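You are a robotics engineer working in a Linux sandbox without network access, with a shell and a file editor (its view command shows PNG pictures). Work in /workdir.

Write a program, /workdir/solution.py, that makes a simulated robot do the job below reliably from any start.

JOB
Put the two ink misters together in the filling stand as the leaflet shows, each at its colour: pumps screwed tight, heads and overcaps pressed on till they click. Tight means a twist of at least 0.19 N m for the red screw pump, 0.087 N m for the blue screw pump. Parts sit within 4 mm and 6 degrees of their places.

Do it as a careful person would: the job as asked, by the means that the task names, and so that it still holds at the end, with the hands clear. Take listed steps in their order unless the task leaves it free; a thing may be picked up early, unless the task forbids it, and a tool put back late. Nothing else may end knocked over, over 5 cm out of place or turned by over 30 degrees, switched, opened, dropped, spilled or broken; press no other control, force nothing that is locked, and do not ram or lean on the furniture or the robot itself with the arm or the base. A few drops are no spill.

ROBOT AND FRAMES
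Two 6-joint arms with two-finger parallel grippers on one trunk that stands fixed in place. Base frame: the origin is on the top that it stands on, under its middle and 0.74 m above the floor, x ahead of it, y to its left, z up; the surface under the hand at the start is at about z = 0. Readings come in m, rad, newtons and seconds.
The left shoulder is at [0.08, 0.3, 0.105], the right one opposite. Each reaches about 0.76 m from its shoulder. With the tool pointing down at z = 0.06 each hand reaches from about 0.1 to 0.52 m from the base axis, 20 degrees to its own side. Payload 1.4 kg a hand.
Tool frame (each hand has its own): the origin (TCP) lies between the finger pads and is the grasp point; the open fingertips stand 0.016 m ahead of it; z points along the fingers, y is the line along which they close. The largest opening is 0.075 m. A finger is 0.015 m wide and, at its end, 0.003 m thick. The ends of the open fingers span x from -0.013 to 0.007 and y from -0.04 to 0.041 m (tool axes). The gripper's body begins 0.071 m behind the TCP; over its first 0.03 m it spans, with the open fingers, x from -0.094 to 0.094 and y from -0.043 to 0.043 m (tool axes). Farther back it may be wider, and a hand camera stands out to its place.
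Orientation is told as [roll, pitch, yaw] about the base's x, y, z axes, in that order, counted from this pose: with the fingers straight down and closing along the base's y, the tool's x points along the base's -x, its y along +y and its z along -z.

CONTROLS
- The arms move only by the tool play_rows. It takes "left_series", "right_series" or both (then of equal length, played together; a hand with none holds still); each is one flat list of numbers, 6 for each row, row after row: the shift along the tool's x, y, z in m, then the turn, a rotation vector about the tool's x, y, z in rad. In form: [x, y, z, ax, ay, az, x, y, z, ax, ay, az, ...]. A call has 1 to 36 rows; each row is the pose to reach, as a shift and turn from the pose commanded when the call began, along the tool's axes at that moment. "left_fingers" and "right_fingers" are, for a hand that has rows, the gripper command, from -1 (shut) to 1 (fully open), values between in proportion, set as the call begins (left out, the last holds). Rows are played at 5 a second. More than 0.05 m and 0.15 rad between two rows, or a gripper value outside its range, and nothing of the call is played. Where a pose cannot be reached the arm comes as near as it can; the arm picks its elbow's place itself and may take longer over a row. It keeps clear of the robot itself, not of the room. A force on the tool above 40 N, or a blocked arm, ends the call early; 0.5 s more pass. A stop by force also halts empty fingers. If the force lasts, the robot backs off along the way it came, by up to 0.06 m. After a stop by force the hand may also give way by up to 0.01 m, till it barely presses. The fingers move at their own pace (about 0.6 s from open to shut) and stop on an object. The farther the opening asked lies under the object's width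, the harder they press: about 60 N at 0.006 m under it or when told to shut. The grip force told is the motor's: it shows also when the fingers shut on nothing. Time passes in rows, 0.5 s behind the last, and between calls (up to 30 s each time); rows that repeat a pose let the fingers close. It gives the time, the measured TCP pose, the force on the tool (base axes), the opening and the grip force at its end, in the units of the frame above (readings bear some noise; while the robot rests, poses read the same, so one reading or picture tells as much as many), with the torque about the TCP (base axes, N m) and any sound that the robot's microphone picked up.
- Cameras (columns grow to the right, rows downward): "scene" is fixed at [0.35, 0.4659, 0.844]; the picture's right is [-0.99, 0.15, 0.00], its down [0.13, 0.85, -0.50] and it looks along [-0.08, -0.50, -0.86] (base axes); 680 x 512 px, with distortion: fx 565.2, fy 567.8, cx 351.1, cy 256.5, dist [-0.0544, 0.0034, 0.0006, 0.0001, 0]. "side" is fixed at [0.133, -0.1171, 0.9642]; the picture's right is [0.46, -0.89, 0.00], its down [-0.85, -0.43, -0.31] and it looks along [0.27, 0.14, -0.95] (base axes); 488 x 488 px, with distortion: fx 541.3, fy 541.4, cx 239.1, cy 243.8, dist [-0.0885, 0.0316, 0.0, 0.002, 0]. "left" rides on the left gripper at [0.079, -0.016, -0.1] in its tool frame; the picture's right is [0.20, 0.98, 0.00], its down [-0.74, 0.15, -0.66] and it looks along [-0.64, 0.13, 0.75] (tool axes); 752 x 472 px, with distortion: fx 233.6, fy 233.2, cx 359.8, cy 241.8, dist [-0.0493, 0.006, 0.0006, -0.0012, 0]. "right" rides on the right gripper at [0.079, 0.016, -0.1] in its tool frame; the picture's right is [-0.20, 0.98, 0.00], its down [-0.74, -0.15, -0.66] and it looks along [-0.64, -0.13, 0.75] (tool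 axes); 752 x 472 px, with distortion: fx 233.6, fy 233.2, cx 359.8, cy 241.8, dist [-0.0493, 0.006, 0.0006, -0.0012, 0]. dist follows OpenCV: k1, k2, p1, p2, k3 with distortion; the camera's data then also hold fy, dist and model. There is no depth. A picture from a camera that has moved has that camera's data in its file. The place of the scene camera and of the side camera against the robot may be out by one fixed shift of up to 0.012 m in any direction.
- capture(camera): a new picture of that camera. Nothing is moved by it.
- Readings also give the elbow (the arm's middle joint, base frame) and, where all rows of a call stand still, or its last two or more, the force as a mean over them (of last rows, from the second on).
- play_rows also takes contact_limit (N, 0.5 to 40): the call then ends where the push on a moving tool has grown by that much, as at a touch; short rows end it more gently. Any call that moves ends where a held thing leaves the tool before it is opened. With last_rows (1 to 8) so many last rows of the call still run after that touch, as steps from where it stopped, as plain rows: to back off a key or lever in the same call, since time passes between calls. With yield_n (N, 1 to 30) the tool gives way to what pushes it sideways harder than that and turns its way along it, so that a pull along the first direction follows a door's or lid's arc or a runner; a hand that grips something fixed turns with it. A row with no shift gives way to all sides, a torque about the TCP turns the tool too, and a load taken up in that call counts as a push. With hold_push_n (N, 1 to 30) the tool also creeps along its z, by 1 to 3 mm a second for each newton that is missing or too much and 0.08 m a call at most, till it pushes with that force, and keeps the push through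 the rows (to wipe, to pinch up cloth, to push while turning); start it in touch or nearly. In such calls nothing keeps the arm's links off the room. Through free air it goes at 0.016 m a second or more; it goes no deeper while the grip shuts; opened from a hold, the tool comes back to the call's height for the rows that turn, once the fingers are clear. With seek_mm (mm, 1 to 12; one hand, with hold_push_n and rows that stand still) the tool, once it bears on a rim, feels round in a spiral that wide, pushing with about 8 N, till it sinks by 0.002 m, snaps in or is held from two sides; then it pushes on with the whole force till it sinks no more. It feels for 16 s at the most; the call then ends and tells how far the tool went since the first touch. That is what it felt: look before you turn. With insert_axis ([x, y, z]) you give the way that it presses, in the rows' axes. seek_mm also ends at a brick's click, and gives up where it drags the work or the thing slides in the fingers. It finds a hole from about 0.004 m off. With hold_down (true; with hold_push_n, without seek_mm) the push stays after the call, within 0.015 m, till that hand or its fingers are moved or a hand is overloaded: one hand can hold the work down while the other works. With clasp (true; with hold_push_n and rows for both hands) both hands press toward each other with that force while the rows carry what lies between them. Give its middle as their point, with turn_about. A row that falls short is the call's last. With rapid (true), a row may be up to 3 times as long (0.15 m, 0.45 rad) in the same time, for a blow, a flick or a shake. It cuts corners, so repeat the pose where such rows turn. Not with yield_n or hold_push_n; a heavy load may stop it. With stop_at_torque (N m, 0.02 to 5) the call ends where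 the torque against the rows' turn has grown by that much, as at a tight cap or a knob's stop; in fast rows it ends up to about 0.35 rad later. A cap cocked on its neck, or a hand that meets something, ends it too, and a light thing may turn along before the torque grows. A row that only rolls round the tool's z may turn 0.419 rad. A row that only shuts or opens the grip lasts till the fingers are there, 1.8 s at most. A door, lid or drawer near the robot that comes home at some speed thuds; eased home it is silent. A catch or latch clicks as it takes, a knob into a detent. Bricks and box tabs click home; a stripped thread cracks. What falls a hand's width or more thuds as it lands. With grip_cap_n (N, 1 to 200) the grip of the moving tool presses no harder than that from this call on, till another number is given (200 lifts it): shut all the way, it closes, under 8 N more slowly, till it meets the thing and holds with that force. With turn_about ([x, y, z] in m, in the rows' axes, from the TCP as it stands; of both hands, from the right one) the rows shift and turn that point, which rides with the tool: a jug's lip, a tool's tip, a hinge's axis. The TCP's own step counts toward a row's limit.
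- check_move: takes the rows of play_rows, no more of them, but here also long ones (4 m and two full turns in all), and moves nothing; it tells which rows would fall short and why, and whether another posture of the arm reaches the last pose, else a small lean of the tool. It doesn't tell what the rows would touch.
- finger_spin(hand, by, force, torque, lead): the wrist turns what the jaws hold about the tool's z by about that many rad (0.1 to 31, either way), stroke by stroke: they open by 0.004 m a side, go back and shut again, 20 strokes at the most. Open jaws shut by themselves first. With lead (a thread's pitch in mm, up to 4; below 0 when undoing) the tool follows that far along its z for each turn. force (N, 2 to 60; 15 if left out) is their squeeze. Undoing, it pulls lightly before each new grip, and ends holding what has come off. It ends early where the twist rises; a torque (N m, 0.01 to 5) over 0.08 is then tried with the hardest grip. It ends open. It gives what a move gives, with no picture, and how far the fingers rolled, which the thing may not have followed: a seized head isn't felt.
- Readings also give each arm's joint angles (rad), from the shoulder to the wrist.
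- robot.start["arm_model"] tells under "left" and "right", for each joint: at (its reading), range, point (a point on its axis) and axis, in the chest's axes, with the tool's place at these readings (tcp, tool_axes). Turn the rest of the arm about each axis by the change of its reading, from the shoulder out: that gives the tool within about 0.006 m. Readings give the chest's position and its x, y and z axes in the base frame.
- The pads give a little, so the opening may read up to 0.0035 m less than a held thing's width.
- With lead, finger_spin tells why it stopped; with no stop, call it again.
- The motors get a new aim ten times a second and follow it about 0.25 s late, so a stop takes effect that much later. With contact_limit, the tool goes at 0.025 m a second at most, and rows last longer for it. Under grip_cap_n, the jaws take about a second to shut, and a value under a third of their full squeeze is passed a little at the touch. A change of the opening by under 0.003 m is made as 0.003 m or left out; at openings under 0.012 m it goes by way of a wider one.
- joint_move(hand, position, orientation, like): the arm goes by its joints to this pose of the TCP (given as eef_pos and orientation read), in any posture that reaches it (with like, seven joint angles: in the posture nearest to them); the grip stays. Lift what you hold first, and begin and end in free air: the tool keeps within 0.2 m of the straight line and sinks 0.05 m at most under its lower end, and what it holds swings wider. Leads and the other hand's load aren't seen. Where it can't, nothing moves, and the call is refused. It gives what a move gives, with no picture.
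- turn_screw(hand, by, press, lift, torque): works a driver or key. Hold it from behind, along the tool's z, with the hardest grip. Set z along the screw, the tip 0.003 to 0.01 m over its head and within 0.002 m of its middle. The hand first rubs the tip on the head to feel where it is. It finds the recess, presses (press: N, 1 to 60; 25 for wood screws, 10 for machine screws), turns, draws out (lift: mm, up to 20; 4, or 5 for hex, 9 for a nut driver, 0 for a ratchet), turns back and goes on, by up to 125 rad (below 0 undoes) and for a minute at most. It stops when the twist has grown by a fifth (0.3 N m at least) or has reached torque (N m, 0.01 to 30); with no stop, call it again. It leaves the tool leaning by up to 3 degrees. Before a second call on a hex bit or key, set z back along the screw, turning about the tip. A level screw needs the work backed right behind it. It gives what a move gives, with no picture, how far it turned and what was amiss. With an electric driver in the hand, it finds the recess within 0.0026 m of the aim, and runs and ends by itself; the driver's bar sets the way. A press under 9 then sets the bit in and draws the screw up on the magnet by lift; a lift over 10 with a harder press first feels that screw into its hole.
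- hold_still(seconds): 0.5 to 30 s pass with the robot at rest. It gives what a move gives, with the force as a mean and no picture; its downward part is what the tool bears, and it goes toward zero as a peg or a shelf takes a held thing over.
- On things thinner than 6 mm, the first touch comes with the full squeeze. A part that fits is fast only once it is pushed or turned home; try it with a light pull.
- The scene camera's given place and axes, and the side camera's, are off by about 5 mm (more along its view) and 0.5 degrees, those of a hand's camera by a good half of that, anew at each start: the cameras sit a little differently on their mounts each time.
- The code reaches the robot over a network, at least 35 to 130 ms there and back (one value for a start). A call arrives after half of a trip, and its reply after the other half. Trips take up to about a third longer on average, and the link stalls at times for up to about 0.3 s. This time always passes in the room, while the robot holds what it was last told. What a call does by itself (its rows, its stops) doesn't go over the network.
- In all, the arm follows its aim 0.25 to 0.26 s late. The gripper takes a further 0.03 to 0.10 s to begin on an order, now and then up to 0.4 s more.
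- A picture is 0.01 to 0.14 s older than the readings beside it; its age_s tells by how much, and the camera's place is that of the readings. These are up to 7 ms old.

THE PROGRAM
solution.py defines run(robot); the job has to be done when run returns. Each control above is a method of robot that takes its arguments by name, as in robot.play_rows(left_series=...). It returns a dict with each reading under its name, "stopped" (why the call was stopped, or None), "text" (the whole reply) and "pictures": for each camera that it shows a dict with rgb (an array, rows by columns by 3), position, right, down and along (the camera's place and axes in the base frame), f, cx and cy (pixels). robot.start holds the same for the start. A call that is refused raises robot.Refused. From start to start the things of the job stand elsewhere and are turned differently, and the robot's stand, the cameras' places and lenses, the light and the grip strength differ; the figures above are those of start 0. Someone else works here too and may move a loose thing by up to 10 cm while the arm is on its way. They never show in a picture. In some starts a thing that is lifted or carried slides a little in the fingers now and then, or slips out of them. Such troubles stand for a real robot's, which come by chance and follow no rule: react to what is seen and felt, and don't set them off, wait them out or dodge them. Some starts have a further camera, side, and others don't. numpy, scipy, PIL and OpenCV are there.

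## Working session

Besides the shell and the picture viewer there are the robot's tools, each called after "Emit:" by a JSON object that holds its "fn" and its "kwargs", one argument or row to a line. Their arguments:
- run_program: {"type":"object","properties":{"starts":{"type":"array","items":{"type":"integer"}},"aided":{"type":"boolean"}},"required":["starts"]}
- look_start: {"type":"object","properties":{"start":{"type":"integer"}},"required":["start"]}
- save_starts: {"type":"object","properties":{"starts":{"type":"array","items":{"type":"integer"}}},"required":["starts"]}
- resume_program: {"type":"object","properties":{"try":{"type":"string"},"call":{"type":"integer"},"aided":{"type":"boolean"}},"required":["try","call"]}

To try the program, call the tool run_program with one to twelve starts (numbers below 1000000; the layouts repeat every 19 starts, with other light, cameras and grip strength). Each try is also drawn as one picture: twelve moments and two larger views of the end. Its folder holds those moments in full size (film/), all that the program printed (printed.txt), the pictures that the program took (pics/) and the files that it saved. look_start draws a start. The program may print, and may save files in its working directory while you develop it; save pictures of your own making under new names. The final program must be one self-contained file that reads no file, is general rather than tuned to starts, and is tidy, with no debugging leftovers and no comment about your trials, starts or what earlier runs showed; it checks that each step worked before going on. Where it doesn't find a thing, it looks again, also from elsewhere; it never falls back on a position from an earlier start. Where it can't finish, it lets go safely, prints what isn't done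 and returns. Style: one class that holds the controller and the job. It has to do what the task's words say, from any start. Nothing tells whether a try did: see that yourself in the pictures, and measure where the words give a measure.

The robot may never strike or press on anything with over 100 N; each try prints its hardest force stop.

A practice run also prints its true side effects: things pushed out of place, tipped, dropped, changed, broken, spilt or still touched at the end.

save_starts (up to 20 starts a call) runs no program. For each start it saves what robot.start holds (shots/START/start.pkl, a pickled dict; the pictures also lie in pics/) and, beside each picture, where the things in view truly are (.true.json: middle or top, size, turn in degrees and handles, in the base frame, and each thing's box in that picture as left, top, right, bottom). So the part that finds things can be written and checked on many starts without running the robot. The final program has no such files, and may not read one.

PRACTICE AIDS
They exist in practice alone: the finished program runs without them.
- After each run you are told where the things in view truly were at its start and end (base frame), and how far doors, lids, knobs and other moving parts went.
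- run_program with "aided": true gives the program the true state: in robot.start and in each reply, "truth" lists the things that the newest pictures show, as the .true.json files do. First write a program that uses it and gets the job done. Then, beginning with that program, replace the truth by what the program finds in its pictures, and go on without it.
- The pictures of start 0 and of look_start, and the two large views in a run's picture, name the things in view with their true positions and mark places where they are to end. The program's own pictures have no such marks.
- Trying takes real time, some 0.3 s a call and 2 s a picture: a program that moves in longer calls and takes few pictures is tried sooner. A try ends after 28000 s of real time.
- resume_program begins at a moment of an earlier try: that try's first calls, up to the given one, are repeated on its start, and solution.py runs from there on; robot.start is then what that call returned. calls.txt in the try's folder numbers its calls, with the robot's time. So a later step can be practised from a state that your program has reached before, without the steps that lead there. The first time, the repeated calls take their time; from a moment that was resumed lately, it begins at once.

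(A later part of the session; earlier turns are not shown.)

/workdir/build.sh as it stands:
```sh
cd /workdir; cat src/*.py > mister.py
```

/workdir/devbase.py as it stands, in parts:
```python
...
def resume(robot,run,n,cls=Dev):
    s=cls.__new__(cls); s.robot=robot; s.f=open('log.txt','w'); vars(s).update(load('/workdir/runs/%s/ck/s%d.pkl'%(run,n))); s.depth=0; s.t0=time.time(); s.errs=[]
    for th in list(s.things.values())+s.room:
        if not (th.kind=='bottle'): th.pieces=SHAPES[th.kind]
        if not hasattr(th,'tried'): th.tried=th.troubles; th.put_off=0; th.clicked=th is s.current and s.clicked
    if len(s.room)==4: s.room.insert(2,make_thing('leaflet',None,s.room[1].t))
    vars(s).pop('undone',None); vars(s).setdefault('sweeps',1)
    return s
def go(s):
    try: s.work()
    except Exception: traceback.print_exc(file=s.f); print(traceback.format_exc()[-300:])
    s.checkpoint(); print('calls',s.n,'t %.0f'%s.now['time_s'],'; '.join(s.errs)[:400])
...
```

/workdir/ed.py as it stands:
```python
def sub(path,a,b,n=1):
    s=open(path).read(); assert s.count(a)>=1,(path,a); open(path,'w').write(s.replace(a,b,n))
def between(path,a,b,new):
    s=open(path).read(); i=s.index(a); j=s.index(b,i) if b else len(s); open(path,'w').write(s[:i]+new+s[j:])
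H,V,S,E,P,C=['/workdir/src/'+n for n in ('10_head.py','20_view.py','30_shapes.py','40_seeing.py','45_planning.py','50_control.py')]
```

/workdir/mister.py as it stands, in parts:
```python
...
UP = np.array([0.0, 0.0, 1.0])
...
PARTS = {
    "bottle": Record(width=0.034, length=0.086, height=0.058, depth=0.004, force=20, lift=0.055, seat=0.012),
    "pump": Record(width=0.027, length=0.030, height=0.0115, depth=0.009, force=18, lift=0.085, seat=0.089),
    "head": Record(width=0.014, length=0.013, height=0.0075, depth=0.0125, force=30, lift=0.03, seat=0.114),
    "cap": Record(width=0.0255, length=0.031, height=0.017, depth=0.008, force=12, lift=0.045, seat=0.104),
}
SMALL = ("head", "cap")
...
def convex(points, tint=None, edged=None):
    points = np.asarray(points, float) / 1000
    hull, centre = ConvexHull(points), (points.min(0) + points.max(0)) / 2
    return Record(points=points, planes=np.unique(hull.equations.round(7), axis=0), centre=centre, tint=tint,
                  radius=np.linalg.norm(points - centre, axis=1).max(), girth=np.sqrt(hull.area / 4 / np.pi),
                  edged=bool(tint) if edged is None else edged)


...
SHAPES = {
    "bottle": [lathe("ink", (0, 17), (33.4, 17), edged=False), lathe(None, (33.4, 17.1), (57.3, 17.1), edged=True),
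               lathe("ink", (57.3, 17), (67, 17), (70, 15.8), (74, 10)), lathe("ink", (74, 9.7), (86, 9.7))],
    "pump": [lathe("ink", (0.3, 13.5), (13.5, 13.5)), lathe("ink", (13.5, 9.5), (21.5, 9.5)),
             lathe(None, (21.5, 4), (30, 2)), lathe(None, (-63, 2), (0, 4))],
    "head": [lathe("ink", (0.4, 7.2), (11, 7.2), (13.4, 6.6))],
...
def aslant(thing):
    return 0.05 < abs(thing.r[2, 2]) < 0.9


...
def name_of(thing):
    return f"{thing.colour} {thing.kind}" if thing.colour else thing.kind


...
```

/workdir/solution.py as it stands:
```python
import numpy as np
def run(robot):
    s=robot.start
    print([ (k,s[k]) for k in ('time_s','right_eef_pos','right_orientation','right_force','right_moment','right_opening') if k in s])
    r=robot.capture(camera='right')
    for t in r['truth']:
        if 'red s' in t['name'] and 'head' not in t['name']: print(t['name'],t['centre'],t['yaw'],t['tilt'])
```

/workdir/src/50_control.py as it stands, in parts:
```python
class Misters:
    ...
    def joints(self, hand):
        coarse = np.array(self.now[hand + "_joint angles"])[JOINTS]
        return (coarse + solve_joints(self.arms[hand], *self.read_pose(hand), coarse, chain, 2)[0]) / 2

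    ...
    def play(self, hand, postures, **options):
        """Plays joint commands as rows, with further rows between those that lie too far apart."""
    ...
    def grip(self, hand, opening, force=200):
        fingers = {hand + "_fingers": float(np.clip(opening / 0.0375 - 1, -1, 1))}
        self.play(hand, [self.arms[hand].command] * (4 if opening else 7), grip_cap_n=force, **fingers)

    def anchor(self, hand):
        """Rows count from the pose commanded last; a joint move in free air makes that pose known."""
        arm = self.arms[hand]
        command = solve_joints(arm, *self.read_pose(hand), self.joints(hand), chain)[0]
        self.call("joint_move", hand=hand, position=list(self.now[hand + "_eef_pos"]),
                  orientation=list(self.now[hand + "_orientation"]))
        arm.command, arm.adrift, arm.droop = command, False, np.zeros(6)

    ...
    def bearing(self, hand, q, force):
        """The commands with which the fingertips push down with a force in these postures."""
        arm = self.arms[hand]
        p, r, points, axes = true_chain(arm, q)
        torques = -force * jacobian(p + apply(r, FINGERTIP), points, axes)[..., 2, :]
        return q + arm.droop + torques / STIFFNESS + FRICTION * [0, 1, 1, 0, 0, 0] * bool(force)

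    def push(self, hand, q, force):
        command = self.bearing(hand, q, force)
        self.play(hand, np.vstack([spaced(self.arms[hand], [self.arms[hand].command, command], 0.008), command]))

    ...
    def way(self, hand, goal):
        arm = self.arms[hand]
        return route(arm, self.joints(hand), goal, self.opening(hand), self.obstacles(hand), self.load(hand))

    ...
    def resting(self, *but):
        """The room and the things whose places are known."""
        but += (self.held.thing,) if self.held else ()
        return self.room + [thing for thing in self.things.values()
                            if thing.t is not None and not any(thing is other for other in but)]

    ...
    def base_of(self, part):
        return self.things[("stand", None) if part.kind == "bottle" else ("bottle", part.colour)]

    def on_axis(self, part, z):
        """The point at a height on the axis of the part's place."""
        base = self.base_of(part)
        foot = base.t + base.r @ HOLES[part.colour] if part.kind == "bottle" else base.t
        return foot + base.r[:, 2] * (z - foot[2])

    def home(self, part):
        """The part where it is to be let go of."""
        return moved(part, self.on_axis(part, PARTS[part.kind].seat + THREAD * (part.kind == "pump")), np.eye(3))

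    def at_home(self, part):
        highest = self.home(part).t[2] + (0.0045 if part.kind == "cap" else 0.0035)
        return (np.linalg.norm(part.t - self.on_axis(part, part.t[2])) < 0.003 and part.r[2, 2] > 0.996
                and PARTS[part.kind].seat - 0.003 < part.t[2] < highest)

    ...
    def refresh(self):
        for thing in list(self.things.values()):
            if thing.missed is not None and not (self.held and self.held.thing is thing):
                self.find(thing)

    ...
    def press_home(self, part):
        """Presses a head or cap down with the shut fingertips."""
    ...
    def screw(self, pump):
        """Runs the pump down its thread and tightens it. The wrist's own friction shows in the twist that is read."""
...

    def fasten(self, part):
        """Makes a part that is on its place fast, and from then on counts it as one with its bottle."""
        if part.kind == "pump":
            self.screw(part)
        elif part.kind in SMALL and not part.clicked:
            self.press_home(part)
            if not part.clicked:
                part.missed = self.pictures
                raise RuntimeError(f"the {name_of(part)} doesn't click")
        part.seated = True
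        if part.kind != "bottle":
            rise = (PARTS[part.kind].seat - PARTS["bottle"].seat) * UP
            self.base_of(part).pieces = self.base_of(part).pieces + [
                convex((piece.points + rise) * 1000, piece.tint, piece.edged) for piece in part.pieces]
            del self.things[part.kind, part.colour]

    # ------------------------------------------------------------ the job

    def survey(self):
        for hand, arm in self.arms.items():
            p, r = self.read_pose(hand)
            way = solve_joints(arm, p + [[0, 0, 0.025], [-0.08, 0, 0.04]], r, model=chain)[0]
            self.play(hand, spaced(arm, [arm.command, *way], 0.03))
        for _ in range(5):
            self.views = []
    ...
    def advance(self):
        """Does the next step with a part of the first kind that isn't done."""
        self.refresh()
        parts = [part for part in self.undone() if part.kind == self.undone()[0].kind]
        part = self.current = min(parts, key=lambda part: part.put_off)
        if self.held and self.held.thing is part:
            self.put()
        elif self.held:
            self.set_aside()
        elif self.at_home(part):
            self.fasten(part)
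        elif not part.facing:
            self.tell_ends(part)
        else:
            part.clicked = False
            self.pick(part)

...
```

Emit:
{"fn": "resume_program", "kwargs": {
  "try": "061_start46",
  "call": 191,
  "aided": true
}}

```text
start 46: the program ran to its end; ended at 476 s after 1 calls; force stops 0; side effects: mister red pump is still touched; picture: runs/067_start46/film.png
truly, at the start (base frame, m): filling stand middle [0.378, 0.035, 0.023], turned 136.0 degrees; red spray bottle middle [0.27, -0.188, 0.051], turned 120.0 degrees; blue spray bottle middle [0.389, 0.215, 0.051], turned -108.0 degrees; red screw pump middle [0.412, -0.262, 0.066], turned -88.0 degrees; red spray head middle [0.317, -0.119, 0.014], turned -94.0 degrees; red overcap middle [0.326, 0.211, 0.023], turned -90.0 degrees; blue screw pump middle [0.413, -0.196, 0.066], turned -90.0 degrees; blue spray head middle [0.355, 0.156, 0.014], turned -60.0 degrees; blue overcap middle [0.462, -0.088, 0.021], turned 70.0 degrees; pump rack middle [0.414, -0.229, 0.045], turned -90.0 degrees; mister project board middle [0.345, 0.011, 0.004], turned -90.0 degrees; mister leaflet middle [0.625, 0.0, 0.133], turned -90.0 degrees
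truly, at the end (base frame, m): filling stand middle [0.378, 0.035, 0.023], turned 135.0 degrees; red spray bottle middle [0.406, -0.002, 0.055], turned 51.0 degrees; blue spray bottle middle [0.339, 0.061, 0.055], turned -138.0 degrees; red screw pump middle [0.406, -0.002, 0.072], turned -96.0 degrees; red spray head middle [0.317, -0.119, 0.015], turned -94.0 degrees; red overcap middle [0.326, 0.211, 0.024], turned -90.0 degrees; blue screw pump middle [0.413, -0.196, 0.066], turned -90.0 degrees; blue spray head middle [0.355, 0.156, 0.015], turned -60.0 degrees; blue overcap middle [0.463, -0.085, 0.02], turned 86.0 degrees; mister project board middle [0.345, 0.011, 0.004], turned -90.0 degrees; mister leaflet middle [0.625, 0.0, 0.133], turned -90.0 degrees; pump rack middle [0.414, -0.229, 0.045], turned -90.0 degrees
[('time_s', 475.7), ('right_eef_pos', [0.3988, 0.0113, 0.1288]), ('right_orientation', [0.054, -0.476, -0.372]), ('right_force', [1.1, 1.7, 5.2]), ('right_moment', [-0.04, 0.02, -0.04]), ('right_opening', 0.0178)]
red spray bottle [0.406, -0.002, 0.055] 51.0 1
red screw pump [0.406, -0.002, 0.072] -96.0 1
```

Emit:
{"fn": "resume_program", "kwargs": {
  "try": "061_start46",
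  "call": 192,
  "aided": true
}}

```text
start 46: the program ran to its end; ended at 477 s after 1 calls; force stops 0; side effects: mister red pump is still touched; picture: runs/068_start46/film.png
truly, at the start (base frame, m): filling stand middle [0.378, 0.035, 0.023], turned 136.0 degrees; red spray bottle middle [0.27, -0.188, 0.051], turned 120.0 degrees; blue spray bottle middle [0.389, 0.215, 0.051], turned -108.0 degrees; red screw pump middle [0.412, -0.262, 0.066], turned -88.0 degrees; red spray head middle [0.317, -0.119, 0.014], turned -94.0 degrees; red overcap middle [0.326, 0.211, 0.023], turned -90.0 degrees; blue screw pump middle [0.413, -0.196, 0.066], turned -90.0 degrees; blue spray head middle [0.355, 0.156, 0.014], turned -60.0 degrees; blue overcap middle [0.462, -0.088, 0.021], turned 70.0 degrees; pump rack middle [0.414, -0.229, 0.045], turned -90.0 degrees; mister project board middle [0.345, 0.011, 0.004], turned -90.0 degrees; mister leaflet middle [0.625, 0.0, 0.133], turned -90.0 degrees
truly, at the end (base frame, m): filling stand middle [0.378, 0.035, 0.023], turned 135.0 degrees; red spray bottle middle [0.404, -0.007, 0.056], turned 51.0 degrees; blue spray bottle middle [0.339, 0.061, 0.055], turned -138.0 degrees; red screw pump middle [0.403, -0.009, 0.074], turned -96.0 degrees; red spray head middle [0.317, -0.119, 0.015], turned -94.0 degrees; red overcap middle [0.326, 0.211, 0.024], turned -90.0 degrees; blue screw pump middle [0.413, -0.196, 0.066], turned -90.0 degrees; blue spray head middle [0.355, 0.156, 0.015], turned -60.0 degrees; blue overcap middle [0.463, -0.085, 0.02], turned 86.0 degrees; mister project board middle [0.345, 0.011, 0.004], turned -90.0 degrees; mister leaflet middle [0.625, 0.0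, 0.133], turned -90.0 degrees; pump rack middle [0.414, -0.229, 0.045], turned -90.0 degrees
[('time_s', 477.3), ('right_eef_pos', [0.3991, 0.0108, 0.1276]), ('right_orientation', [0.049, -0.475, -0.36]), ('right_force', [1.6, 2.1, 5.0]), ('right_moment', [-0.11, 0.06, -0.02]), ('right_opening', 0.0459)]
red spray bottle [0.404, -0.007, 0.056] 51.0 8
red screw pump [0.403, -0.009, 0.074] -96.0 8
```

```bash
cd /workdir; sed -n 226,268p runs/062_start46/log.txt | cut -c1-170; grep -n "FINGERTIP *=\|CORNER *=" src/*.py; grep -n "def stroke" -A24 mister.py; diff mister.py runs/061_start46/solution.py && echo same
```

```text
 inspect sup 0.83/32 red pump [410.2 -14.   91.9] t0.1 TRUE [410.1 -13.9  91.5] t0 y-77 REL 0
  glide 166 err [-1.7 -1.7  1.9] p [409.4 -19.1 125.8] l26 F [-3.1 -2.7 -2.1] Mz -0.03 op 45.5 g0
  place 2 calls err [-0.4  0.   0.8]
  grip 168 right 0 30 p [410.3 -17.4 125.1] l26 F [1.7 1.1 1.4] Mz 0.01 op 18.5 g29
  push 169 right . 8 p [410.5 -17.6 122.9] l26 F [ 1.6  0.  12.4] Mz 0.02 op 18.5 g29
  push 171 right . 0 p [408.1 -12.3 123.8] l25 F [0.6 2.7 4.6] Mz -0.02 op 18.5 g29
  grip 172 right 0.046 p [408.5 -13.2 123.4] l25 F [0.7 1.6 1. ] Mz -0.03 op 45.5 g0
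 stroke 173 right red_pump . 8 -> [0.05] p [412.6 -15.8 129.8] l26 F [-2.9 -1.3 -0.7] Mz -0.02 op 45.5 g0
 look #51 call 174 right  
 follow d [0.9 0.3 0. ] sup 0.84 red bottle [411.  -13.7  12. ] t0.1 TRUE [411.1 -13.9  12. ] t0 y77
 inspect sup 0.82/31 red pump [411.1 -13.7  90.6] t0.1 TRUE [411.1 -13.9  90.5] t0 y156 REL -121
  glide 175 err [-4.2 -1.7  0.9] p [407.2 -18.8 123.3] l26 F [-3.3 -1.9 -1.1] Mz -0.02 op 45.5 g0
  place 3 calls err [-0.1  0.5  1. ]
  grip 178 right 0 200 p [411.1 -16.5 123.5] l26 F [ 0.1 -0.3  0.2] Mz -0.02 op 18.5 g58
  push 179 right . 32.9 p [408.9 -19.3 110.2] l25 F [ 0.7  0.  32.2] Mz 0.01 op 18.5 g58
  push 183 right . 0 p [407.1 -11.5 121.7] l25 F [1.2 2.3 6.7] Mz -0.04 op 18.1 g58
  grip 184 right 0.046 p [408.4 -12.9 122.6] l25 F [0.4 0.1 0.3] Mz -0.02 op 46.2 g0
 stroke 185 right red_pump . 32.9 -> [0.05, 0.05, 0.03] p [411.5 -14.7 129.3] l26 F [-2.5 -2.1 -1.4] Mz -0.01 op 46.2 g0
 look #52 call 186 right  
 follow d [-0.  -0.2  0. ] sup 0.84 red bottle [411.  -13.9  12. ] t0.1 TRUE [411.1 -13.9  12. ] t0 y72
 inspect sup 0.81/29 red pump [411.  -13.8  89.9] t0.1 TRUE [411.1 -13.9  89.5] t0 y30 REL 118
  glide 187 err [-2.7 -0.9  0.2] p [409.2 -17.8 122.1] l26 F [-3.2 -2.5 -1. ] Mz -0.05 op 46.2 g0
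  place 2 calls err [-0.3  0.  -0. ]
  grip 189 right 0 200 p [411.5 -16.8 121.9] l26 F [-0.4 -0.5 -0.2] Mz 0.04 op 18.1 g58
  push 190 right . 32.9 p [409.3 -19.6 108.9] l25 F [ 0.4  1.2 30.1] Mz -0.04 op 17.8 g58
  push 194 right . 0 p [407.2 -10.  120.4] l25 F [1.  1.7 6.8] Mz -0.03 op 17.8 g58
  grip 195 right 0.046 p [406.8 -10.2 118.9] l25 F [0.9 1.7 5.4] Mz -0.04 op 45.9 g0
 stroke 196 right red_pump . 32.9 -> [0.06, 0.05, 0.31] p [413.3 -14.6 129.4] l26 F [-2.7 -1.9 -0.2] Mz -0.02 op 45.9 g0
 look #53 call 197 right  
 follow d [-0.9  1.6  0. ] sup 0.84 red bottle [410.  -12.3  12. ] t0.1 TRUE [410.1 -11.9  12. ] t0 y59
 inspect sup 0.79/46 red pump [410.  -12.2  89.4] t0.0 TRUE [410.1 -11.9  89.5] t0 y-90 REL 11
  glide 198 err [-1.9  0.8  2. ] p [409.1 -14.8 123.5] l26 F [-1.2 -0.7  0. ] Mz 0.0 op 45.9 g0
  place 2 calls err [ 0.3 -0.4  1.1]
  grip 200 right 0 200 p [411.6 -15.9 122.5] l26 F [1.4 0.4 0.1] Mz 0.01 op 17.8 g58
  push 201 right . 32.9 p [407.4 -17.  109.4] l25 F [ 0.5 -0.6 31.1] Mz 0.02 op 17.8 g58
  push 205 right . 0 p [404.1  -8.1 121.8] l25 F [-0.9 -0.7  1.9] Mz 0.0 op 17.8 g58
  grip 206 right 0.046 p [401.9  -8.8 118.7] l24 F [ 0.  -0.3  0.5] Mz -0.03 op 45.9 g0
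 stroke 207 right red_pump . 32.9 -> [0.33, 0.37, 0.38] p [411.7 -14.9 127.6] l26 F [-3.1 -2.6 -2.7] Mz 0.0 op 45.9 g0
 look #54 call 208 right  
 follow d [-0.   0.3  0. ] sup 0.86 red bottle [410. -12.  12.] t0.1 TRUE [410.1 -11.9  12. ] t0 y-54
 inspect sup 0.78/28 red pump [410.  -11.9  88.5] t0.0 TRUE [410.1 -11.9  88.5] t0 y146 REL 0
 glide 209 err [0.8 0.4 1.6] p [412.4 -14.5 158.8] l26 F [-2.7 -1.6 -1.4] Mz 0.01 op 45.9 g0
== CK 209 t=530 real 446 blue pump
src/45_planning.py:17:FINGERTIP, CORNER = np.array([0.004, 0.0, 0.016]), np.array([0.007, 0.0, 0.016])
1672:    def stroke(self, hand, pump, axes, force, firm):
1673-        """Grips the pump's step, bears down, so that the bottle can't turn along, and turns briskly, so that it can't
1674-        creep. Returns the twists that were read on the way."""
1675-        arm, z = self.arms[hand], pump.t[2] + GRIP_Z - PARTS["pump"].seat
1676-        tips = self.in_arm_frame(self.views[-1], self.on_axis(pump, z))[0]
1677-        way = solve_joints(arm, tips - axes @ FINGERTIP, axes)[0]
1678-        self.place(hand, way[0], 0.0015)
1679-        self.grip(hand, 0, 200 if firm else 30)
1680-        if not 0.015 < self.opening(hand) < 0.029:
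1681-            raise RuntimeError(f"the {name_of(pump)} isn't in the grip")
1682-        self.push(hand, way[0], force)
1683-        twists = []
1684-        for part in np.array_split(way[1:], len(way) // 5 if firm else 1):
1685-            self.play(hand, self.bearing(hand, part, force))
1686-            twists.append(self.now[hand + "_moment"][2])
1687-        self.push(hand, self.joints(hand), 0)
1688-        self.grip(hand, 0.046)
1689-        self.play(hand, way[::-1] + arm.droop)
1690-        return twists
1691-
1692-    def screw(self, pump):
1693-        """Runs the pump down its thread and tightens it. The wrist's own friction shows in the twist that is read."""
1694-        plan = self.plan_strokes(pump)
1695-        hand, axes = plan.hand, plan.axes
1696-        self.grip(hand, 0.046)
same
```

```bash
cd /workdir; grep -n "^def \(leaning\|favoured\|aslant\|resting_doubt\|search\|make_thing\|best_fit\|moved\|middle_of\|lowest\|laid\|pivoted\|square_in_fingers\)" -A22 src/30_shapes.py src/40_seeing.py src/45_planning.py | cut -d- -f3- | awk 'BEGIN{p=1} {print}' | head -10; python3 - <<'E'
import ast
src=open('/workdir/mister.py').read(); t=ast.parse(src)
for n in t.body:
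    if isinstance(n,ast.FunctionDef) and n.name in 'leaning favoured aslant resting_doubt search make_thing best_fit moved middle_of lowest laid pivoted square_in_fingers grip_styles rate_grips'.split():
        print(ast.get_source_segment(src,n)); print()
E
grep -n "^RESTS" -A4 mister.py; wc -l mister.py; cat res.sh
```

```text
src/30_shapes.py:51:def make_thing(kind, colour=None, t=None, r=np.eye(3)):
    """missed is the number of the view from which on its place is unknown; facing tells that its ends are told apart;
    tried lists the grips and pushes that didn't do."""
    return Record(kind=kind, colour=colour, pieces=SHAPES[kind], t=t, r=r, missed=1 if t is None else None, since=0,
                  facing=kind not in SMALL, clicked=False, seated=False, tried=[], put_off=0)


src/30_shapes.py:58:def moved(thing, t, r):
    return Record(**{**vars(thing), "t": t, "r": r})

def make_thing(kind, colour=None, t=None, r=np.eye(3)):
    """missed is the number of the view from which on its place is unknown; facing tells that its ends are told apart;
    tried lists the grips and pushes that didn't do."""
    return Record(kind=kind, colour=colour, pieces=SHAPES[kind], t=t, r=r, missed=1 if t is None else None, since=0,
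                  facing=kind not in SMALL, clicked=False, seated=False, tried=[], put_off=0)

def moved(thing, t, r):
    return Record(**{**vars(thing), "t": t, "r": r})

def aslant(thing):
    return 0.05 < abs(thing.r[2, 2]) < 0.9

def lowest(thing):
    return min((piece.points @ thing.r[2]).min() for piece in thing.pieces) + thing.t[2]

def laid(thing, spot, r):
    """The thing on a spot of the board."""
    return moved(thing, np.r_[spot[:2], MAT_Z - lowest(moved(thing, np.zeros(3), r))], r)

def square_in_fingers(held):
    """The shut pads set a part's axis along them or square to them."""
    axis, size = held.r[:, 2], PARTS[held.thing.kind]
    by_ends = abs(axis[1]) > 0.7
    wanted = unit(axis * ([0, 1, 0] if by_ends else [1, 0, 1]))
    pivot = (size.length / 2 if by_ends else size.height) * UP
    middle = held.t + held.r @ pivot
    held.r = turn(np.cross(axis, wanted)) @ held.r
    held.t = middle - held.r @ pivot

def middle_of(thing):
    return thing.t + thing.r @ np.mean([piece.centre for piece in thing.pieces if piece.edged], 0)

def resting_doubt(thing, shift=0.006):
    """The covariance of a resting thing's pose."""
    upright = abs(thing.r[2, 2]) > 0.7 and thing.kind != "stand"
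    sink, tilt = (0.001, 0.05) if aslant(thing) else (0.00005, 0.002 if thing.seated else 0.0005)
    return np.diag([shift, shift, sink, tilt, tilt, 0.01 if upright else 20 * shift]) ** 2

def pivoted(doubt, lever):
    """A pose's covariance, from that of a point that lies by lever away from its origin."""
    shift = np.eye(6)
    shift[:3, 3:] = np.cross(np.eye(3), lever)
    return shift @ doubt @ shift.T

def favoured(fit, freer):
    """The freer of two fits only if the views clearly favour it."""
    return freer if freer.support > fit.support + 0.1 else fit

def leaning(fit, views, known):
    """A part fitted anew, free to lean and to rise."""
    if fit.kind == "stand" or fit.sightings < 2:
        return fit
    doubt = pivoted(np.diag([0.004] * 3 + [0.2] * 3) ** 2, middle_of(fit) - fit.t)
    return fit_thing(fit, best_views(fit, views, known, 8), known, doubt, (8, 6, 5, 4, 3, 2))

def search(thing, views, known):
    """Fits of the thing at the resting poses whose outlines the views show best."""
    fits = [fit_thing(guess, best_views(guess, views, known, 5), known, resting_doubt(guess), (8, 6, 4, 3))
            for guess in guesses(thing, views, known)]
    return [fit_thing(fit, best_views(fit, views, known, 8), known, resting_doubt(fit))
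            for fit in fits if fit.support > 0.25]

def best_fit(fits):
    return max(fits, key=lambda fit: fit.support, default=None)

def grip_styles(kind):
    """Tool poses on a part, in its frame: from the side at every pitch, and for the small parts also by their two ends
    and off the middle of the pads."""
    part = PARTS[kind]
    small = kind in SMALL
    pitches = np.radians(np.arange(-170, 181, 10))
    r = np.concatenate([hand_pose(0 * pitches, pitches), about(0, [-np.pi / 2, np.pi / 2][:2 * small]) @ DOWN])
    by_ends = np.arange(len(r)) >= len(pitches)
    p = np.where(by_ends, part.length / 2, part.height)[:, None] * UP - r[..., 2] * part.depth
    awkward = np.r_[0.2 * np.abs(pitches - 0.3), [0.2] * 2 * small]
    shifts = (0, -0.003, 0.003) if kind == "head" else (0,)
    return Record(p=np.vstack([p + shift * r[..., 0] for shift in shifts]), r=np.vstack([r] * len(shifts)),
                  width=np.tile(np.where(by_ends, part.length, part.width), len(shifts)),
                  awkward=np.concatenate([awkward + 100 * abs(shift) for shift in shifts]))

def rate_grips(arm, thing, styles, things, limit):
    """For each style of grip, its best turn about the part's axis: worth (up to limit), tool pose and opening."""
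    frames = thing.r @ SPINS
    p, r = thing.t + apply(frames, styles.p[:, None]), frames @ styles.r[:, None]
    rows, skew = np.arange(len(p)), np.abs(r[..., 2, 1])
    best = Record(worth=np.zeros(len(p)), p=p[:, 0], r=r[:, 0], opening=styles.width)
    for gap, share in ((0.008, 1.2), (0.004, 0.66)):
        opening, most = styles.width + 2 * gap, np.minimum(limit, share)
        worth = rate(arm, p, r, opening[:, None], PARTS[thing.kind].lift, things,
                     wanted=(skew < 0.37) & (best.worth < most)[:, None])[1] * (1 - 0.5 * skew)
        k = worth.argmax(1)
        found = Record(worth=np.minimum(worth[rows, k], most), p=p[rows, k], r=r[rows, k], opening=opening)
        better = found.worth > best.worth
        for key, values in vars(found).items():
            values[~better] = vars(best)[key][~better]
        best = found
    return best

425:RESTS = {"bottle": ((0, 0, 1), (np.pi / 2, 0.017, 16)), "pump": ((0, 0, 1), (np.pi / 2, 0.0135, 12)),
426-         "head": ((0, 0, 1), (np.pi / 2, 0.007, 5)), "cap": ((0, 0, 1), (np.pi / 2, 0.013, 5)), "stand": ((0, 0, 60),)}
427-FINGER_SIDES = (np.eye(3), np.diag([1.0, -1.0, 1.0]))
428-
429-
1826 mister.py
cat > /workdir/solution.py <<F
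import sys; sys.path.insert(0,'/workdir')
from devbase import *
def run(robot):
    s=resume(robot,'$1',$2); s.patience=${3:-2}; go(s)
F
```

```bash
cd /workdir; cp -r src src_v61; cat > /tmp/x.py <<'E'
from ed import *
sub(S,'''facing tells that its ends are told apart;
    tried lists the grips and pushes that didn't do."""''','''facing tells that its ends are told apart;
    joined, that it is counted as a piece of its bottle; tried lists the grips and pushes that didn't do."""''')
sub(S,"clicked=False, seated=False, tried","clicked=False, seated=False, joined=False, tried")
sub(C,"FRICTION * [0, 1, 1, 0, 0, 0] * bool(force)","FRICTION * [0, 1, 1, 0, 0, 0] * np.sign(force)")
sub(C,'''        return self.room + [thing for thing in self.things.values()
                            if thing.t is not None and not any(thing is other for other in but)]''',
'''        return self.room + [thing for thing in self.things.values()
                            if thing.t is not None and not thing.joined and not any(thing is other for other in but)]''')
sub(C,'''        for thing in list(self.things.values()):
            if thing.missed is not None and not (self.held and self.held.thing is thing):''','''        for thing in list(self.things.values()):
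            if thing.missed is not None and not thing.joined and not (self.held and self.held.thing is thing):''')
sub(C,'''        creep. Returns the twists that were read on the way."""''','''        creep. The fingers open unloaded, or they would drag it aslant. Returns the twists read on the way."""''')
sub(C,'''        self.push(hand, self.joints(hand), 0)
        self.grip(hand, 0.046)
        self.play(hand, way[::-1]''','''        self.push(hand, way[-1], -1)
        self.grip(hand, 0.046)
        self.play(hand, way[::-1]''')
between(C,'''    def fasten(self, part):''','''    # ------------------------------------------------------------ the job''','''    def join(self, part, z):
        """Counts a part, with its foot at a height, as a piece of its bottle."""
        bottle, rise = self.base_of(part), (z - PARTS["bottle"].seat) * UP
        bottle.pieces = bottle.pieces + [convex((piece.points + rise) * 1000, piece.tint, piece.edged)
                                         for piece in part.pieces]
        part.joined = True

    def fasten_pump(self, pump):
        """If the screwing breaks off after the thread has caught, pump and bottle are looked for as one."""
        bottle = self.base_of(pump)
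        bottle.pieces, pump.joined, pump.missed = SHAPES["bottle"], False, None
        pump.t = self.on_axis(pump, pump.t[2])
        try:
            self.screw(pump)
        except RuntimeError:
            if pump.t[2] < self.home(pump).t[2] - 0.0015:
                self.join(pump, pump.t[2])
                bottle.missed = self.pictures + 1
            raise

    def fasten(self, part):
        """Makes a part that is on its place fast."""
        if part.kind == "pump":
            self.fasten_pump(part)
        elif part.kind in SMALL and not part.clicked:
            self.press_home(part)
            if not part.clicked:
                part.missed = self.pictures
                raise RuntimeError(f"the {name_of(part)} doesn't click")
        part.seated = True
        if part.kind != "bottle":
            self.join(part, PARTS[part.kind].seat)

''')
sub(C,"        elif self.at_home(part):\n            self.fasten(part)","        elif part.joined or self.at_home(part):\n            self.fasten(part)")
sub('devbase.py',"    if len(s.room)==4","    for th in list(s.things.values())+s.room: vars(th).setdefault('joined',False)\n    if len(s.room)==4")
E
sh py /tmp/x.py; sh build.sh; awk 'length>120' src/*.py; grep -n "self.things" src/50_control.py; grep -n "== CK" runs/062_start46/log.txt | head -12
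cat > solution.py <<'F'
import sys; sys.path.insert(0,'/workdir')
from devbase import *
def run(robot):
    s=resume(robot,'062_start46',CK); s.patience=4
    s.now.update(robot.start); s.now.update(robot.hold_still(seconds=0.5))
    pump=s.things['pump','red']; pump.t=pump.t*[1,1,0]+[0,0,0.0895]
    a=s.arms['right']; s.anchor('right'); a.low=0.16
    go(s)
F
```

```text
16:        self.things = {key: make_thing(*key) for key in [("stand", None), *product(PARTS, HOLES)]}
181:        return self.room + [thing for thing in self.things.values()
194:        return self.things[("stand", None) if part.kind == "bottle" else ("bottle", part.colour)]
376:        for other in self.things.values():
386:            self.things.setdefault(("rack", None), make_thing("rack", None, np.zeros(3))).r = about(2, np.arctan2(y, x))
387:        rack = self.things.get(("rack", None))
392:        for thing in list(self.things.values()):
857:        return [part for part in self.things.values() if part.kind in PARTS and not part.seated]
45:== CK 38 t=50 real 64 red bottle
64:== CK 51 t=102 real 95 red bottle
92:== CK 68 t=144 real 139 red bottle
93:== CK 68 t=144 real 139 blue bottle
113:== CK 84 t=186 real 169 blue bottle
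137:== CK 98 t=215 real 200 blue bottle
138:== CK 98 t=215 real 200 red pump
155:== CK 111 t=249 real 225 red pump
190:== CK 133 t=311 real 280 red pump
268:== CK 209 t=530 real 446 blue pump
287:== CK 223 t=563 real 468 blue pump
322:== CK 244 t=618 real 524 blue pump
```

```bash
cd /workdir; sed -i "s/,CK)/,133)/" solution.py; cat solution.py
```

```text
import sys; sys.path.insert(0,'/workdir')
from devbase import *
def run(robot):
    s=resume(robot,'062_start46',133); s.patience=4
    s.now.update(robot.start); s.now.update(robot.hold_still(seconds=0.5))
    pump=s.things['pump','red']; pump.t=pump.t*[1,1,0]+[0,0,0.0895]
    a=s.arms['right']; s.anchor('right'); a.low=0.16
    go(s)
```

Emit:
{"fn": "resume_program", "kwargs": {
  "try": "061_start46",
  "call": 194,
  "aided": true
}}

```text
start 46: the program ran to its end; ended at 1310 s after 314 calls; force stops 0; side effects: none; picture: runs/069_start46/film.png
truly, at the start (base frame, m): filling stand middle [0.378, 0.035, 0.023], turned 136.0 degrees; red spray bottle middle [0.27, -0.188, 0.051], turned 120.0 degrees; blue spray bottle middle [0.389, 0.215, 0.051], turned -108.0 degrees; red screw pump middle [0.412, -0.262, 0.066], turned -88.0 degrees; red spray head middle [0.317, -0.119, 0.014], turned -94.0 degrees; red overcap middle [0.326, 0.211, 0.023], turned -90.0 degrees; blue screw pump middle [0.413, -0.196, 0.066], turned -90.0 degrees; blue spray head middle [0.355, 0.156, 0.014], turned -60.0 degrees; blue overcap middle [0.462, -0.088, 0.021], turned 70.0 degrees; pump rack middle [0.414, -0.229, 0.045], turned -90.0 degrees; mister project board middle [0.345, 0.011, 0.004], turned -90.0 degrees; mister leaflet middle [0.625, 0.0, 0.133], turned -90.0 degrees
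truly, at the end (base frame, m): filling stand middle [0.378, 0.035, 0.023], turned 135.0 degrees; red spray bottle middle [0.405, -0.003, 0.055], turned -59.0 degrees; blue spray bottle middle [0.342, 0.061, 0.055], turned 42.0 degrees; red screw pump middle [0.405, -0.003, 0.072], turned 142.0 degrees; red spray head middle [0.405, -0.003, 0.121], turned -156.0 degrees; red overcap middle [0.405, -0.003, 0.12], turned -169.0 degrees; blue screw pump middle [0.342, 0.061, 0.072], turned 122.0 degrees; blue spray head middle [0.342, 0.061, 0.121], turned -116.0 degrees; blue overcap middle [0.342, 0.061, 0.12], turned -164.0 degrees; pump rack middle [0.414, -0.229, 0.045], turned -90.0 degrees; mister project board middle [0.345, 0.011, 0.004], turned -90.0 degrees
Both misters are put together.
calls 446 t 1310
```

```bash
cd /workdir; head -120 runs/069_start46/log.txt | grep -v "^ *place\|^ *glide" | cut -c1-170
```

```text
== CK 134 t=484 real 1 red pump
screw red_pump
 grip 135 right 0.046 p [409.4 -17.5 129.2] l26 F [1. 0. 0.] Mz -0.03 op 45.9 g0
 fly 137 right . p [408.8 -16.9 162.9] l25 F [-2.9 -1.9 -1.7] Mz 0.01 op 45.9 g0
 look #47 call 138 right  
 follow d [ 1.2 -4.9  0. ] sup 0.42 0.62 red bottle [409.8 -19.1  12. ] t0.1 TRUE [406.7 -21.8  14.4] t8 y56
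 inspect sup 0.79/40 red pump [409.7 -19.1  86.9] t0.1 TRUE [410.1 -21.2  90.3] t8 y-90 REL 14
  grip 141 right 0 200 p [410.7 -22.4 117.2] l25 F [1.  0.3 0.9] Mz 0.04 op 25.2 g58
  push 142 right . 32.9 p [407.3 -23.7 104.6] l25 F [ 0.3  0.8 29.7] Mz -0.02 op 25.2 g58
  push 146 right . -1 p [406.  -12.  120.1] l24 F [-1.  -0.3 -1.9] Mz 0.01 op 25.2 g58
  grip 147 right 0.046 p [408.6 -14.9 120.8] l25 F [ 0.4  1.  -0.4] Mz 0.03 op 46.2 g0
 stroke 148 right red_pump . 32.9 -> [0.46, 0.38, 0.46] p [410.1 -20.  124.1] l26 F [-3.3 -1.3 -1.5] Mz -0.03 op 46.2 g0
 look #48 call 149 right  
 follow d [0.5 4.3 0. ] sup 0.83 red bottle [410.3 -14.8  12. ] t0.1 TRUE [410.1 -13.9  12. ] t0 y-58
 inspect sup 0.73/27 red pump [410.4 -14.7  87.2] t0.0 TRUE [410.1 -13.9  88.5] t0 y143 REL 1
== CK 150 t=522 real 25 blue pump
pick blue_pump
 grip 151 right 0.035 p [409.2 -19.7 155.5] l25 F [-1.9 -0.7 -1.2] Mz 0.04 op 35.2 g0
 fly 152 right . p [ 414.9 -203.7  183.6] l29 F [0.8 1.1 1.3] Mz 0.02 op 35.2 g0
 look #49 call 153 right  
 follow d [-0.1 -0.1  0. ] sup 0.88 blue pump [ 419.5 -206.9   82. ] t0.0 TRUE [ 418.1 -206.9   82.5] t0 y-90
 look #50 call 157 right  
 follow d [-0.  -0.2  0. ] sup 0.85 blue pump [ 419.4 -207.    82. ] t0.0 TRUE [ 418.1 -206.9   82.5] t0 y-90
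 look #51 call 159 right  
 follow d [0.  0.1 0. ] sup 0.87 blue pump [ 419.5 -207.    82. ] t0.0 TRUE [ 418.1 -206.9   82.5] t0 y-90
 look #52 call 161 right  
 follow d [-0.1 -0.1 -0. ] sup 0.84 blue pump [ 419.4 -207.1   82. ] t0.0 TRUE [ 418.1 -206.9   82.5] t0 y-90
 grip 162 right 0 18 p [ 414.4 -208.6   99.4] l30 F [1.5 0.8 0.2] Mz -0.01 op 25.5 g17
 look #53 call 163 right  
== CK 164 t=554 real 43 blue pump
put
 fly 165 right . p [341.5  46.9 189.3] l28 F [1.5 1.2 2.2] Mz 0.01 op 25.5 g17
 enter -0.063 0.098 0.0015 0.009 0 0.002
  aim right blue_pump 0.098 0.0015 -0.063 [0. 0. 0.]
   look #54 call 166 right  
   hold sup 0.88 /40 blue pump [344.8  50.5 172. ] t1.5 TRUE [345.4  49.6 172.5] t2 y-60
   follow d [-1.1 -0.1  0. ] sup 0.84 blue bottle [344.1  50.2  12. ] t0.0 TRUE [344.1  50.1  12. ] t0 y-138
   look #55 call 171 right  
   hold sup 0.87 /40 blue pump [343.   49.2 166.2] t0.5 TRUE [344.1  49.1 166.5] t0 y-60
   follow d [-0.1 -0.   0. ] sup 0.84 blue bottle [344.   50.2  12. ] t0.0 TRUE [344.1  50.1  12. ] t0 y-138
  swing 172 right [35.9 -0.1 71.7] 0.0142 p [341.2  46.9 171. ] l29 F [-1.4 -1.4  0.4] Mz -0.01 op 25.5 g17
  look #56 call 173 right  
 enter 0 0.098 0.0006 0.005 7 0.0017
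  aim right blue_pump 0.098 0.0006 0 [0. 0. 0.]
   look #57 call 174 right  
   hold sup 0.88 /40 blue pump [344.3  50.3 153.4] t1.1 TRUE [344.2  49.9 153.5] t1 y-60
   follow d [ 0.1 -0.1  0. ] sup 0.88 blue bottle [344.1  50.1  12. ] t0.0 TRUE [344.1  50.1  12. ] t0 y-138
   look #58 call 179 right  
   hold sup 0.84 /27 blue pump [343.4  50.4 104.8] t0.8 TRUE [344.2  50.9 104.5] t1 y-59
   follow d [0.1 0.1 0. ] sup 0.86 blue bottle [344.1  50.2  12. ] t0.0 TRUE [344.1  50.1  12. ] t0 y-138
  swing 180 right [ 4.3  0.  17.2] 0.01178 p [341.7  46.2 112. ] l29 F [-1.3 -2.6  1.2] Mz 0.02 op 25.5 g17
  push 181 right . 7 p [340.4  46.3 110.7] l29 F [-0.3  0.4  7.3] Mz -0.01 op 25.5 g17
  push 182 right . 0 p [341.   46.8 112. ] l29 F [0.3 0.6 2.2] Mz 0.01 op 25.5 g17
  look #59 call 183 right  
 release
  grip 184 right 0.043 p [341.8  46.6 112.2] l29 F [0.7 1.2 0.2] Mz 0.01 op 42.5 g0
 look #60 call 186 right  
 follow d [-0.7 -0.5  0. ] sup 0.81 blue bottle [343.5  49.6  12. ] t0.0 TRUE [344.1  50.1  12. ] t0 y-139
 inspect sup 0.80/46 blue pump [343.5  49.6  95.4] t0.1 TRUE [344.1  50.1  94.5] t0 y-59 REL 0
== CK 186 t=615 real 87 blue pump
screw blue_pump
 grip 187 left 0.046 p [263.  349.9 167.9] l4 F [0.4 0.1 0.5] Mz 0.0 op 45.9 g0
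 fly 188 right . p [ 269.3 -369.1  161.9] l2 F [1.2 0.2 0.5] Mz -0.01 op 42.5 g0
 fly 189 left . p [340.2  48.7 159.3] l14 F [-1.3  1.8 -1.7] Mz 0.01 op 45.9 g0
 look #61 call 190 left  
 follow d [0.2 0.  0. ] sup 0.79 blue bottle [343.7  49.7  12. ] t0.0 TRUE [344.1  50.1  12. ] t0 y-139
 inspect sup 0.83/42 blue pump [343.7  49.7  95.7] t0.1 TRUE [344.1  50.1  94.5] t0 y-59 REL 0
  grip 193 left 0 30 p [343.6  50.1 127.3] l15 F [0.4 0.6 0.6] Mz 0.0 op 18.5 g28
  push 194 left . 8 p [343.1  50.4 125.9] l15 F [ 0.5 -0.6  6.5] Mz 0.01 op 18.5 g29
  push 196 left . -1 p [344.5  50.  132.6] l15 F [-0.9  1.2 -1.5] Mz -0.01 op 18.5 g29
  grip 197 left 0.046 p [345.1  50.6 132.7] l15 F [ 0.4  0.2 -0.7] Mz -0.03 op 46.6 g0
 stroke 198 left blue_pump . 8 -> [0.03] p [341.2  50.  132.5] l14 F [-2.3  1.6 -0.8] Mz 0.0 op 46.6 g0
 look #62 call 199 left  
 follow d [ 1.3 -1.   0. ] sup 0.83 blue bottle [345.   48.7  12. ] t0.1 TRUE [345.1  49.1  12. ] t0 y-144
 inspect sup 0.83/44 blue pump [345.1  48.6  94.4] t0.1 TRUE [345.1  49.1  93.5] t0 y151 REL -145
  grip 202 left 0 30 p [344.1  50.1 126. ] l15 F [-0.3  0.4  0.6] Mz -0.01 op 18.5 g28
  push 203 left . 8 p [343.1  48.6 124.8] l15 F [-0.9  0.7  8.2] Mz 0.01 op 18.5 g28
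  push 205 left . -1 p [346.2  49.8 129.7] l15 F [-0.6  0.4 -1.4] Mz -0.01 op 18.5 g28
  grip 206 left 0.046 p [346.2  49.6 129.9] l15 F [ 0.4 -0.9 -0.7] Mz 0.05 op 45.5 g0
 stroke 207 left blue_pump . 8 -> [0.04] p [343.4  47.6 131.8] l15 F [-2.3  2.  -2.2] Mz -0.05 op 45.5 g0
 look #63 call 208 left  
 follow d [0.1 0.1 0. ] sup 0.84 blue bottle [345.1  48.8  12. ] t0.1 TRUE [346.1  49.1  12. ] t0 y-148
 inspect sup 0.82/45 blue pump [345.2  48.7  93.3] t0.0 TRUE [346.1  49.1  92.5] t0 y3 REL 71
  grip 211 left 0 30 p [345.1  47.8 124.9] l15 F [-1.6  0.9  0.4] Mz 0.01 op 18.5 g29
  push 212 left . 8 p [345.2  48.2 124. ] l15 F [ 0.9 -1.4 10.2] Mz 0.0 op 18.5 g29
  push 214 left . -1 p [344.7  49.9 131.6] l14 F [-1.7  0.3 -2.9] Mz 0.0 op 18.5 g29
  grip 215 left 0.046 p [345.2  49.6 131.7] l15 F [-0.1 -0.8 -0.9] Mz 0.01 op 45.5 g0
 stroke 216 left blue_pump . 8 -> [0.04] p [341.5  47.5 131.7] l15 F [-2.3  2.6 -1.2] Mz -0.02 op 45.5 g0
 look #64 call 217 left  
 follow d [-1.1  0.4  0. ] sup 0.79 blue bottle [344.   49.2  12. ] t0.1 TRUE [344.1  50.1  12. ] t0 y-155
 inspect sup 0.82/44 blue pump [344.1  49.2  92.2] t0.0 TRUE [344.1  50.1  91.5] t0 y-148 REL -73
  grip 222 left 0 30 p [341.9  49.2 123.2] l15 F [-0.4  0.4 -0.1] Mz 0.0 op 18.5 g28
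  push 223 left . 8 p [342.1  49.  122.3] l15 F [0.4 0.1 8.9] Mz 0.0 op 18.5 g29
  push 225 left . -1 p [345.   49.8 126.9] l14 F [-1.  -0.1 -1. ] Mz 0.02 op 18.5 g28
  grip 226 left 0.046 p [344.6  49.3 127. ] l14 F [ 0.5  0.2 -1.4] Mz 0.02 op 46.2 g0
 stroke 227 left blue_pump . 8 -> [0.07] p [341.   47.  129.4] l15 F [-1.1  1.6 -1.3] Mz -0.01 op 46.2 g0
 look #65 call 228 left  
 follow d [ 1.  -0.9  0. ] sup 0.80 blue bottle [345.1  48.2  12. ] t0.1 TRUE [346.1  48.1  12. ] t0 y-160
```

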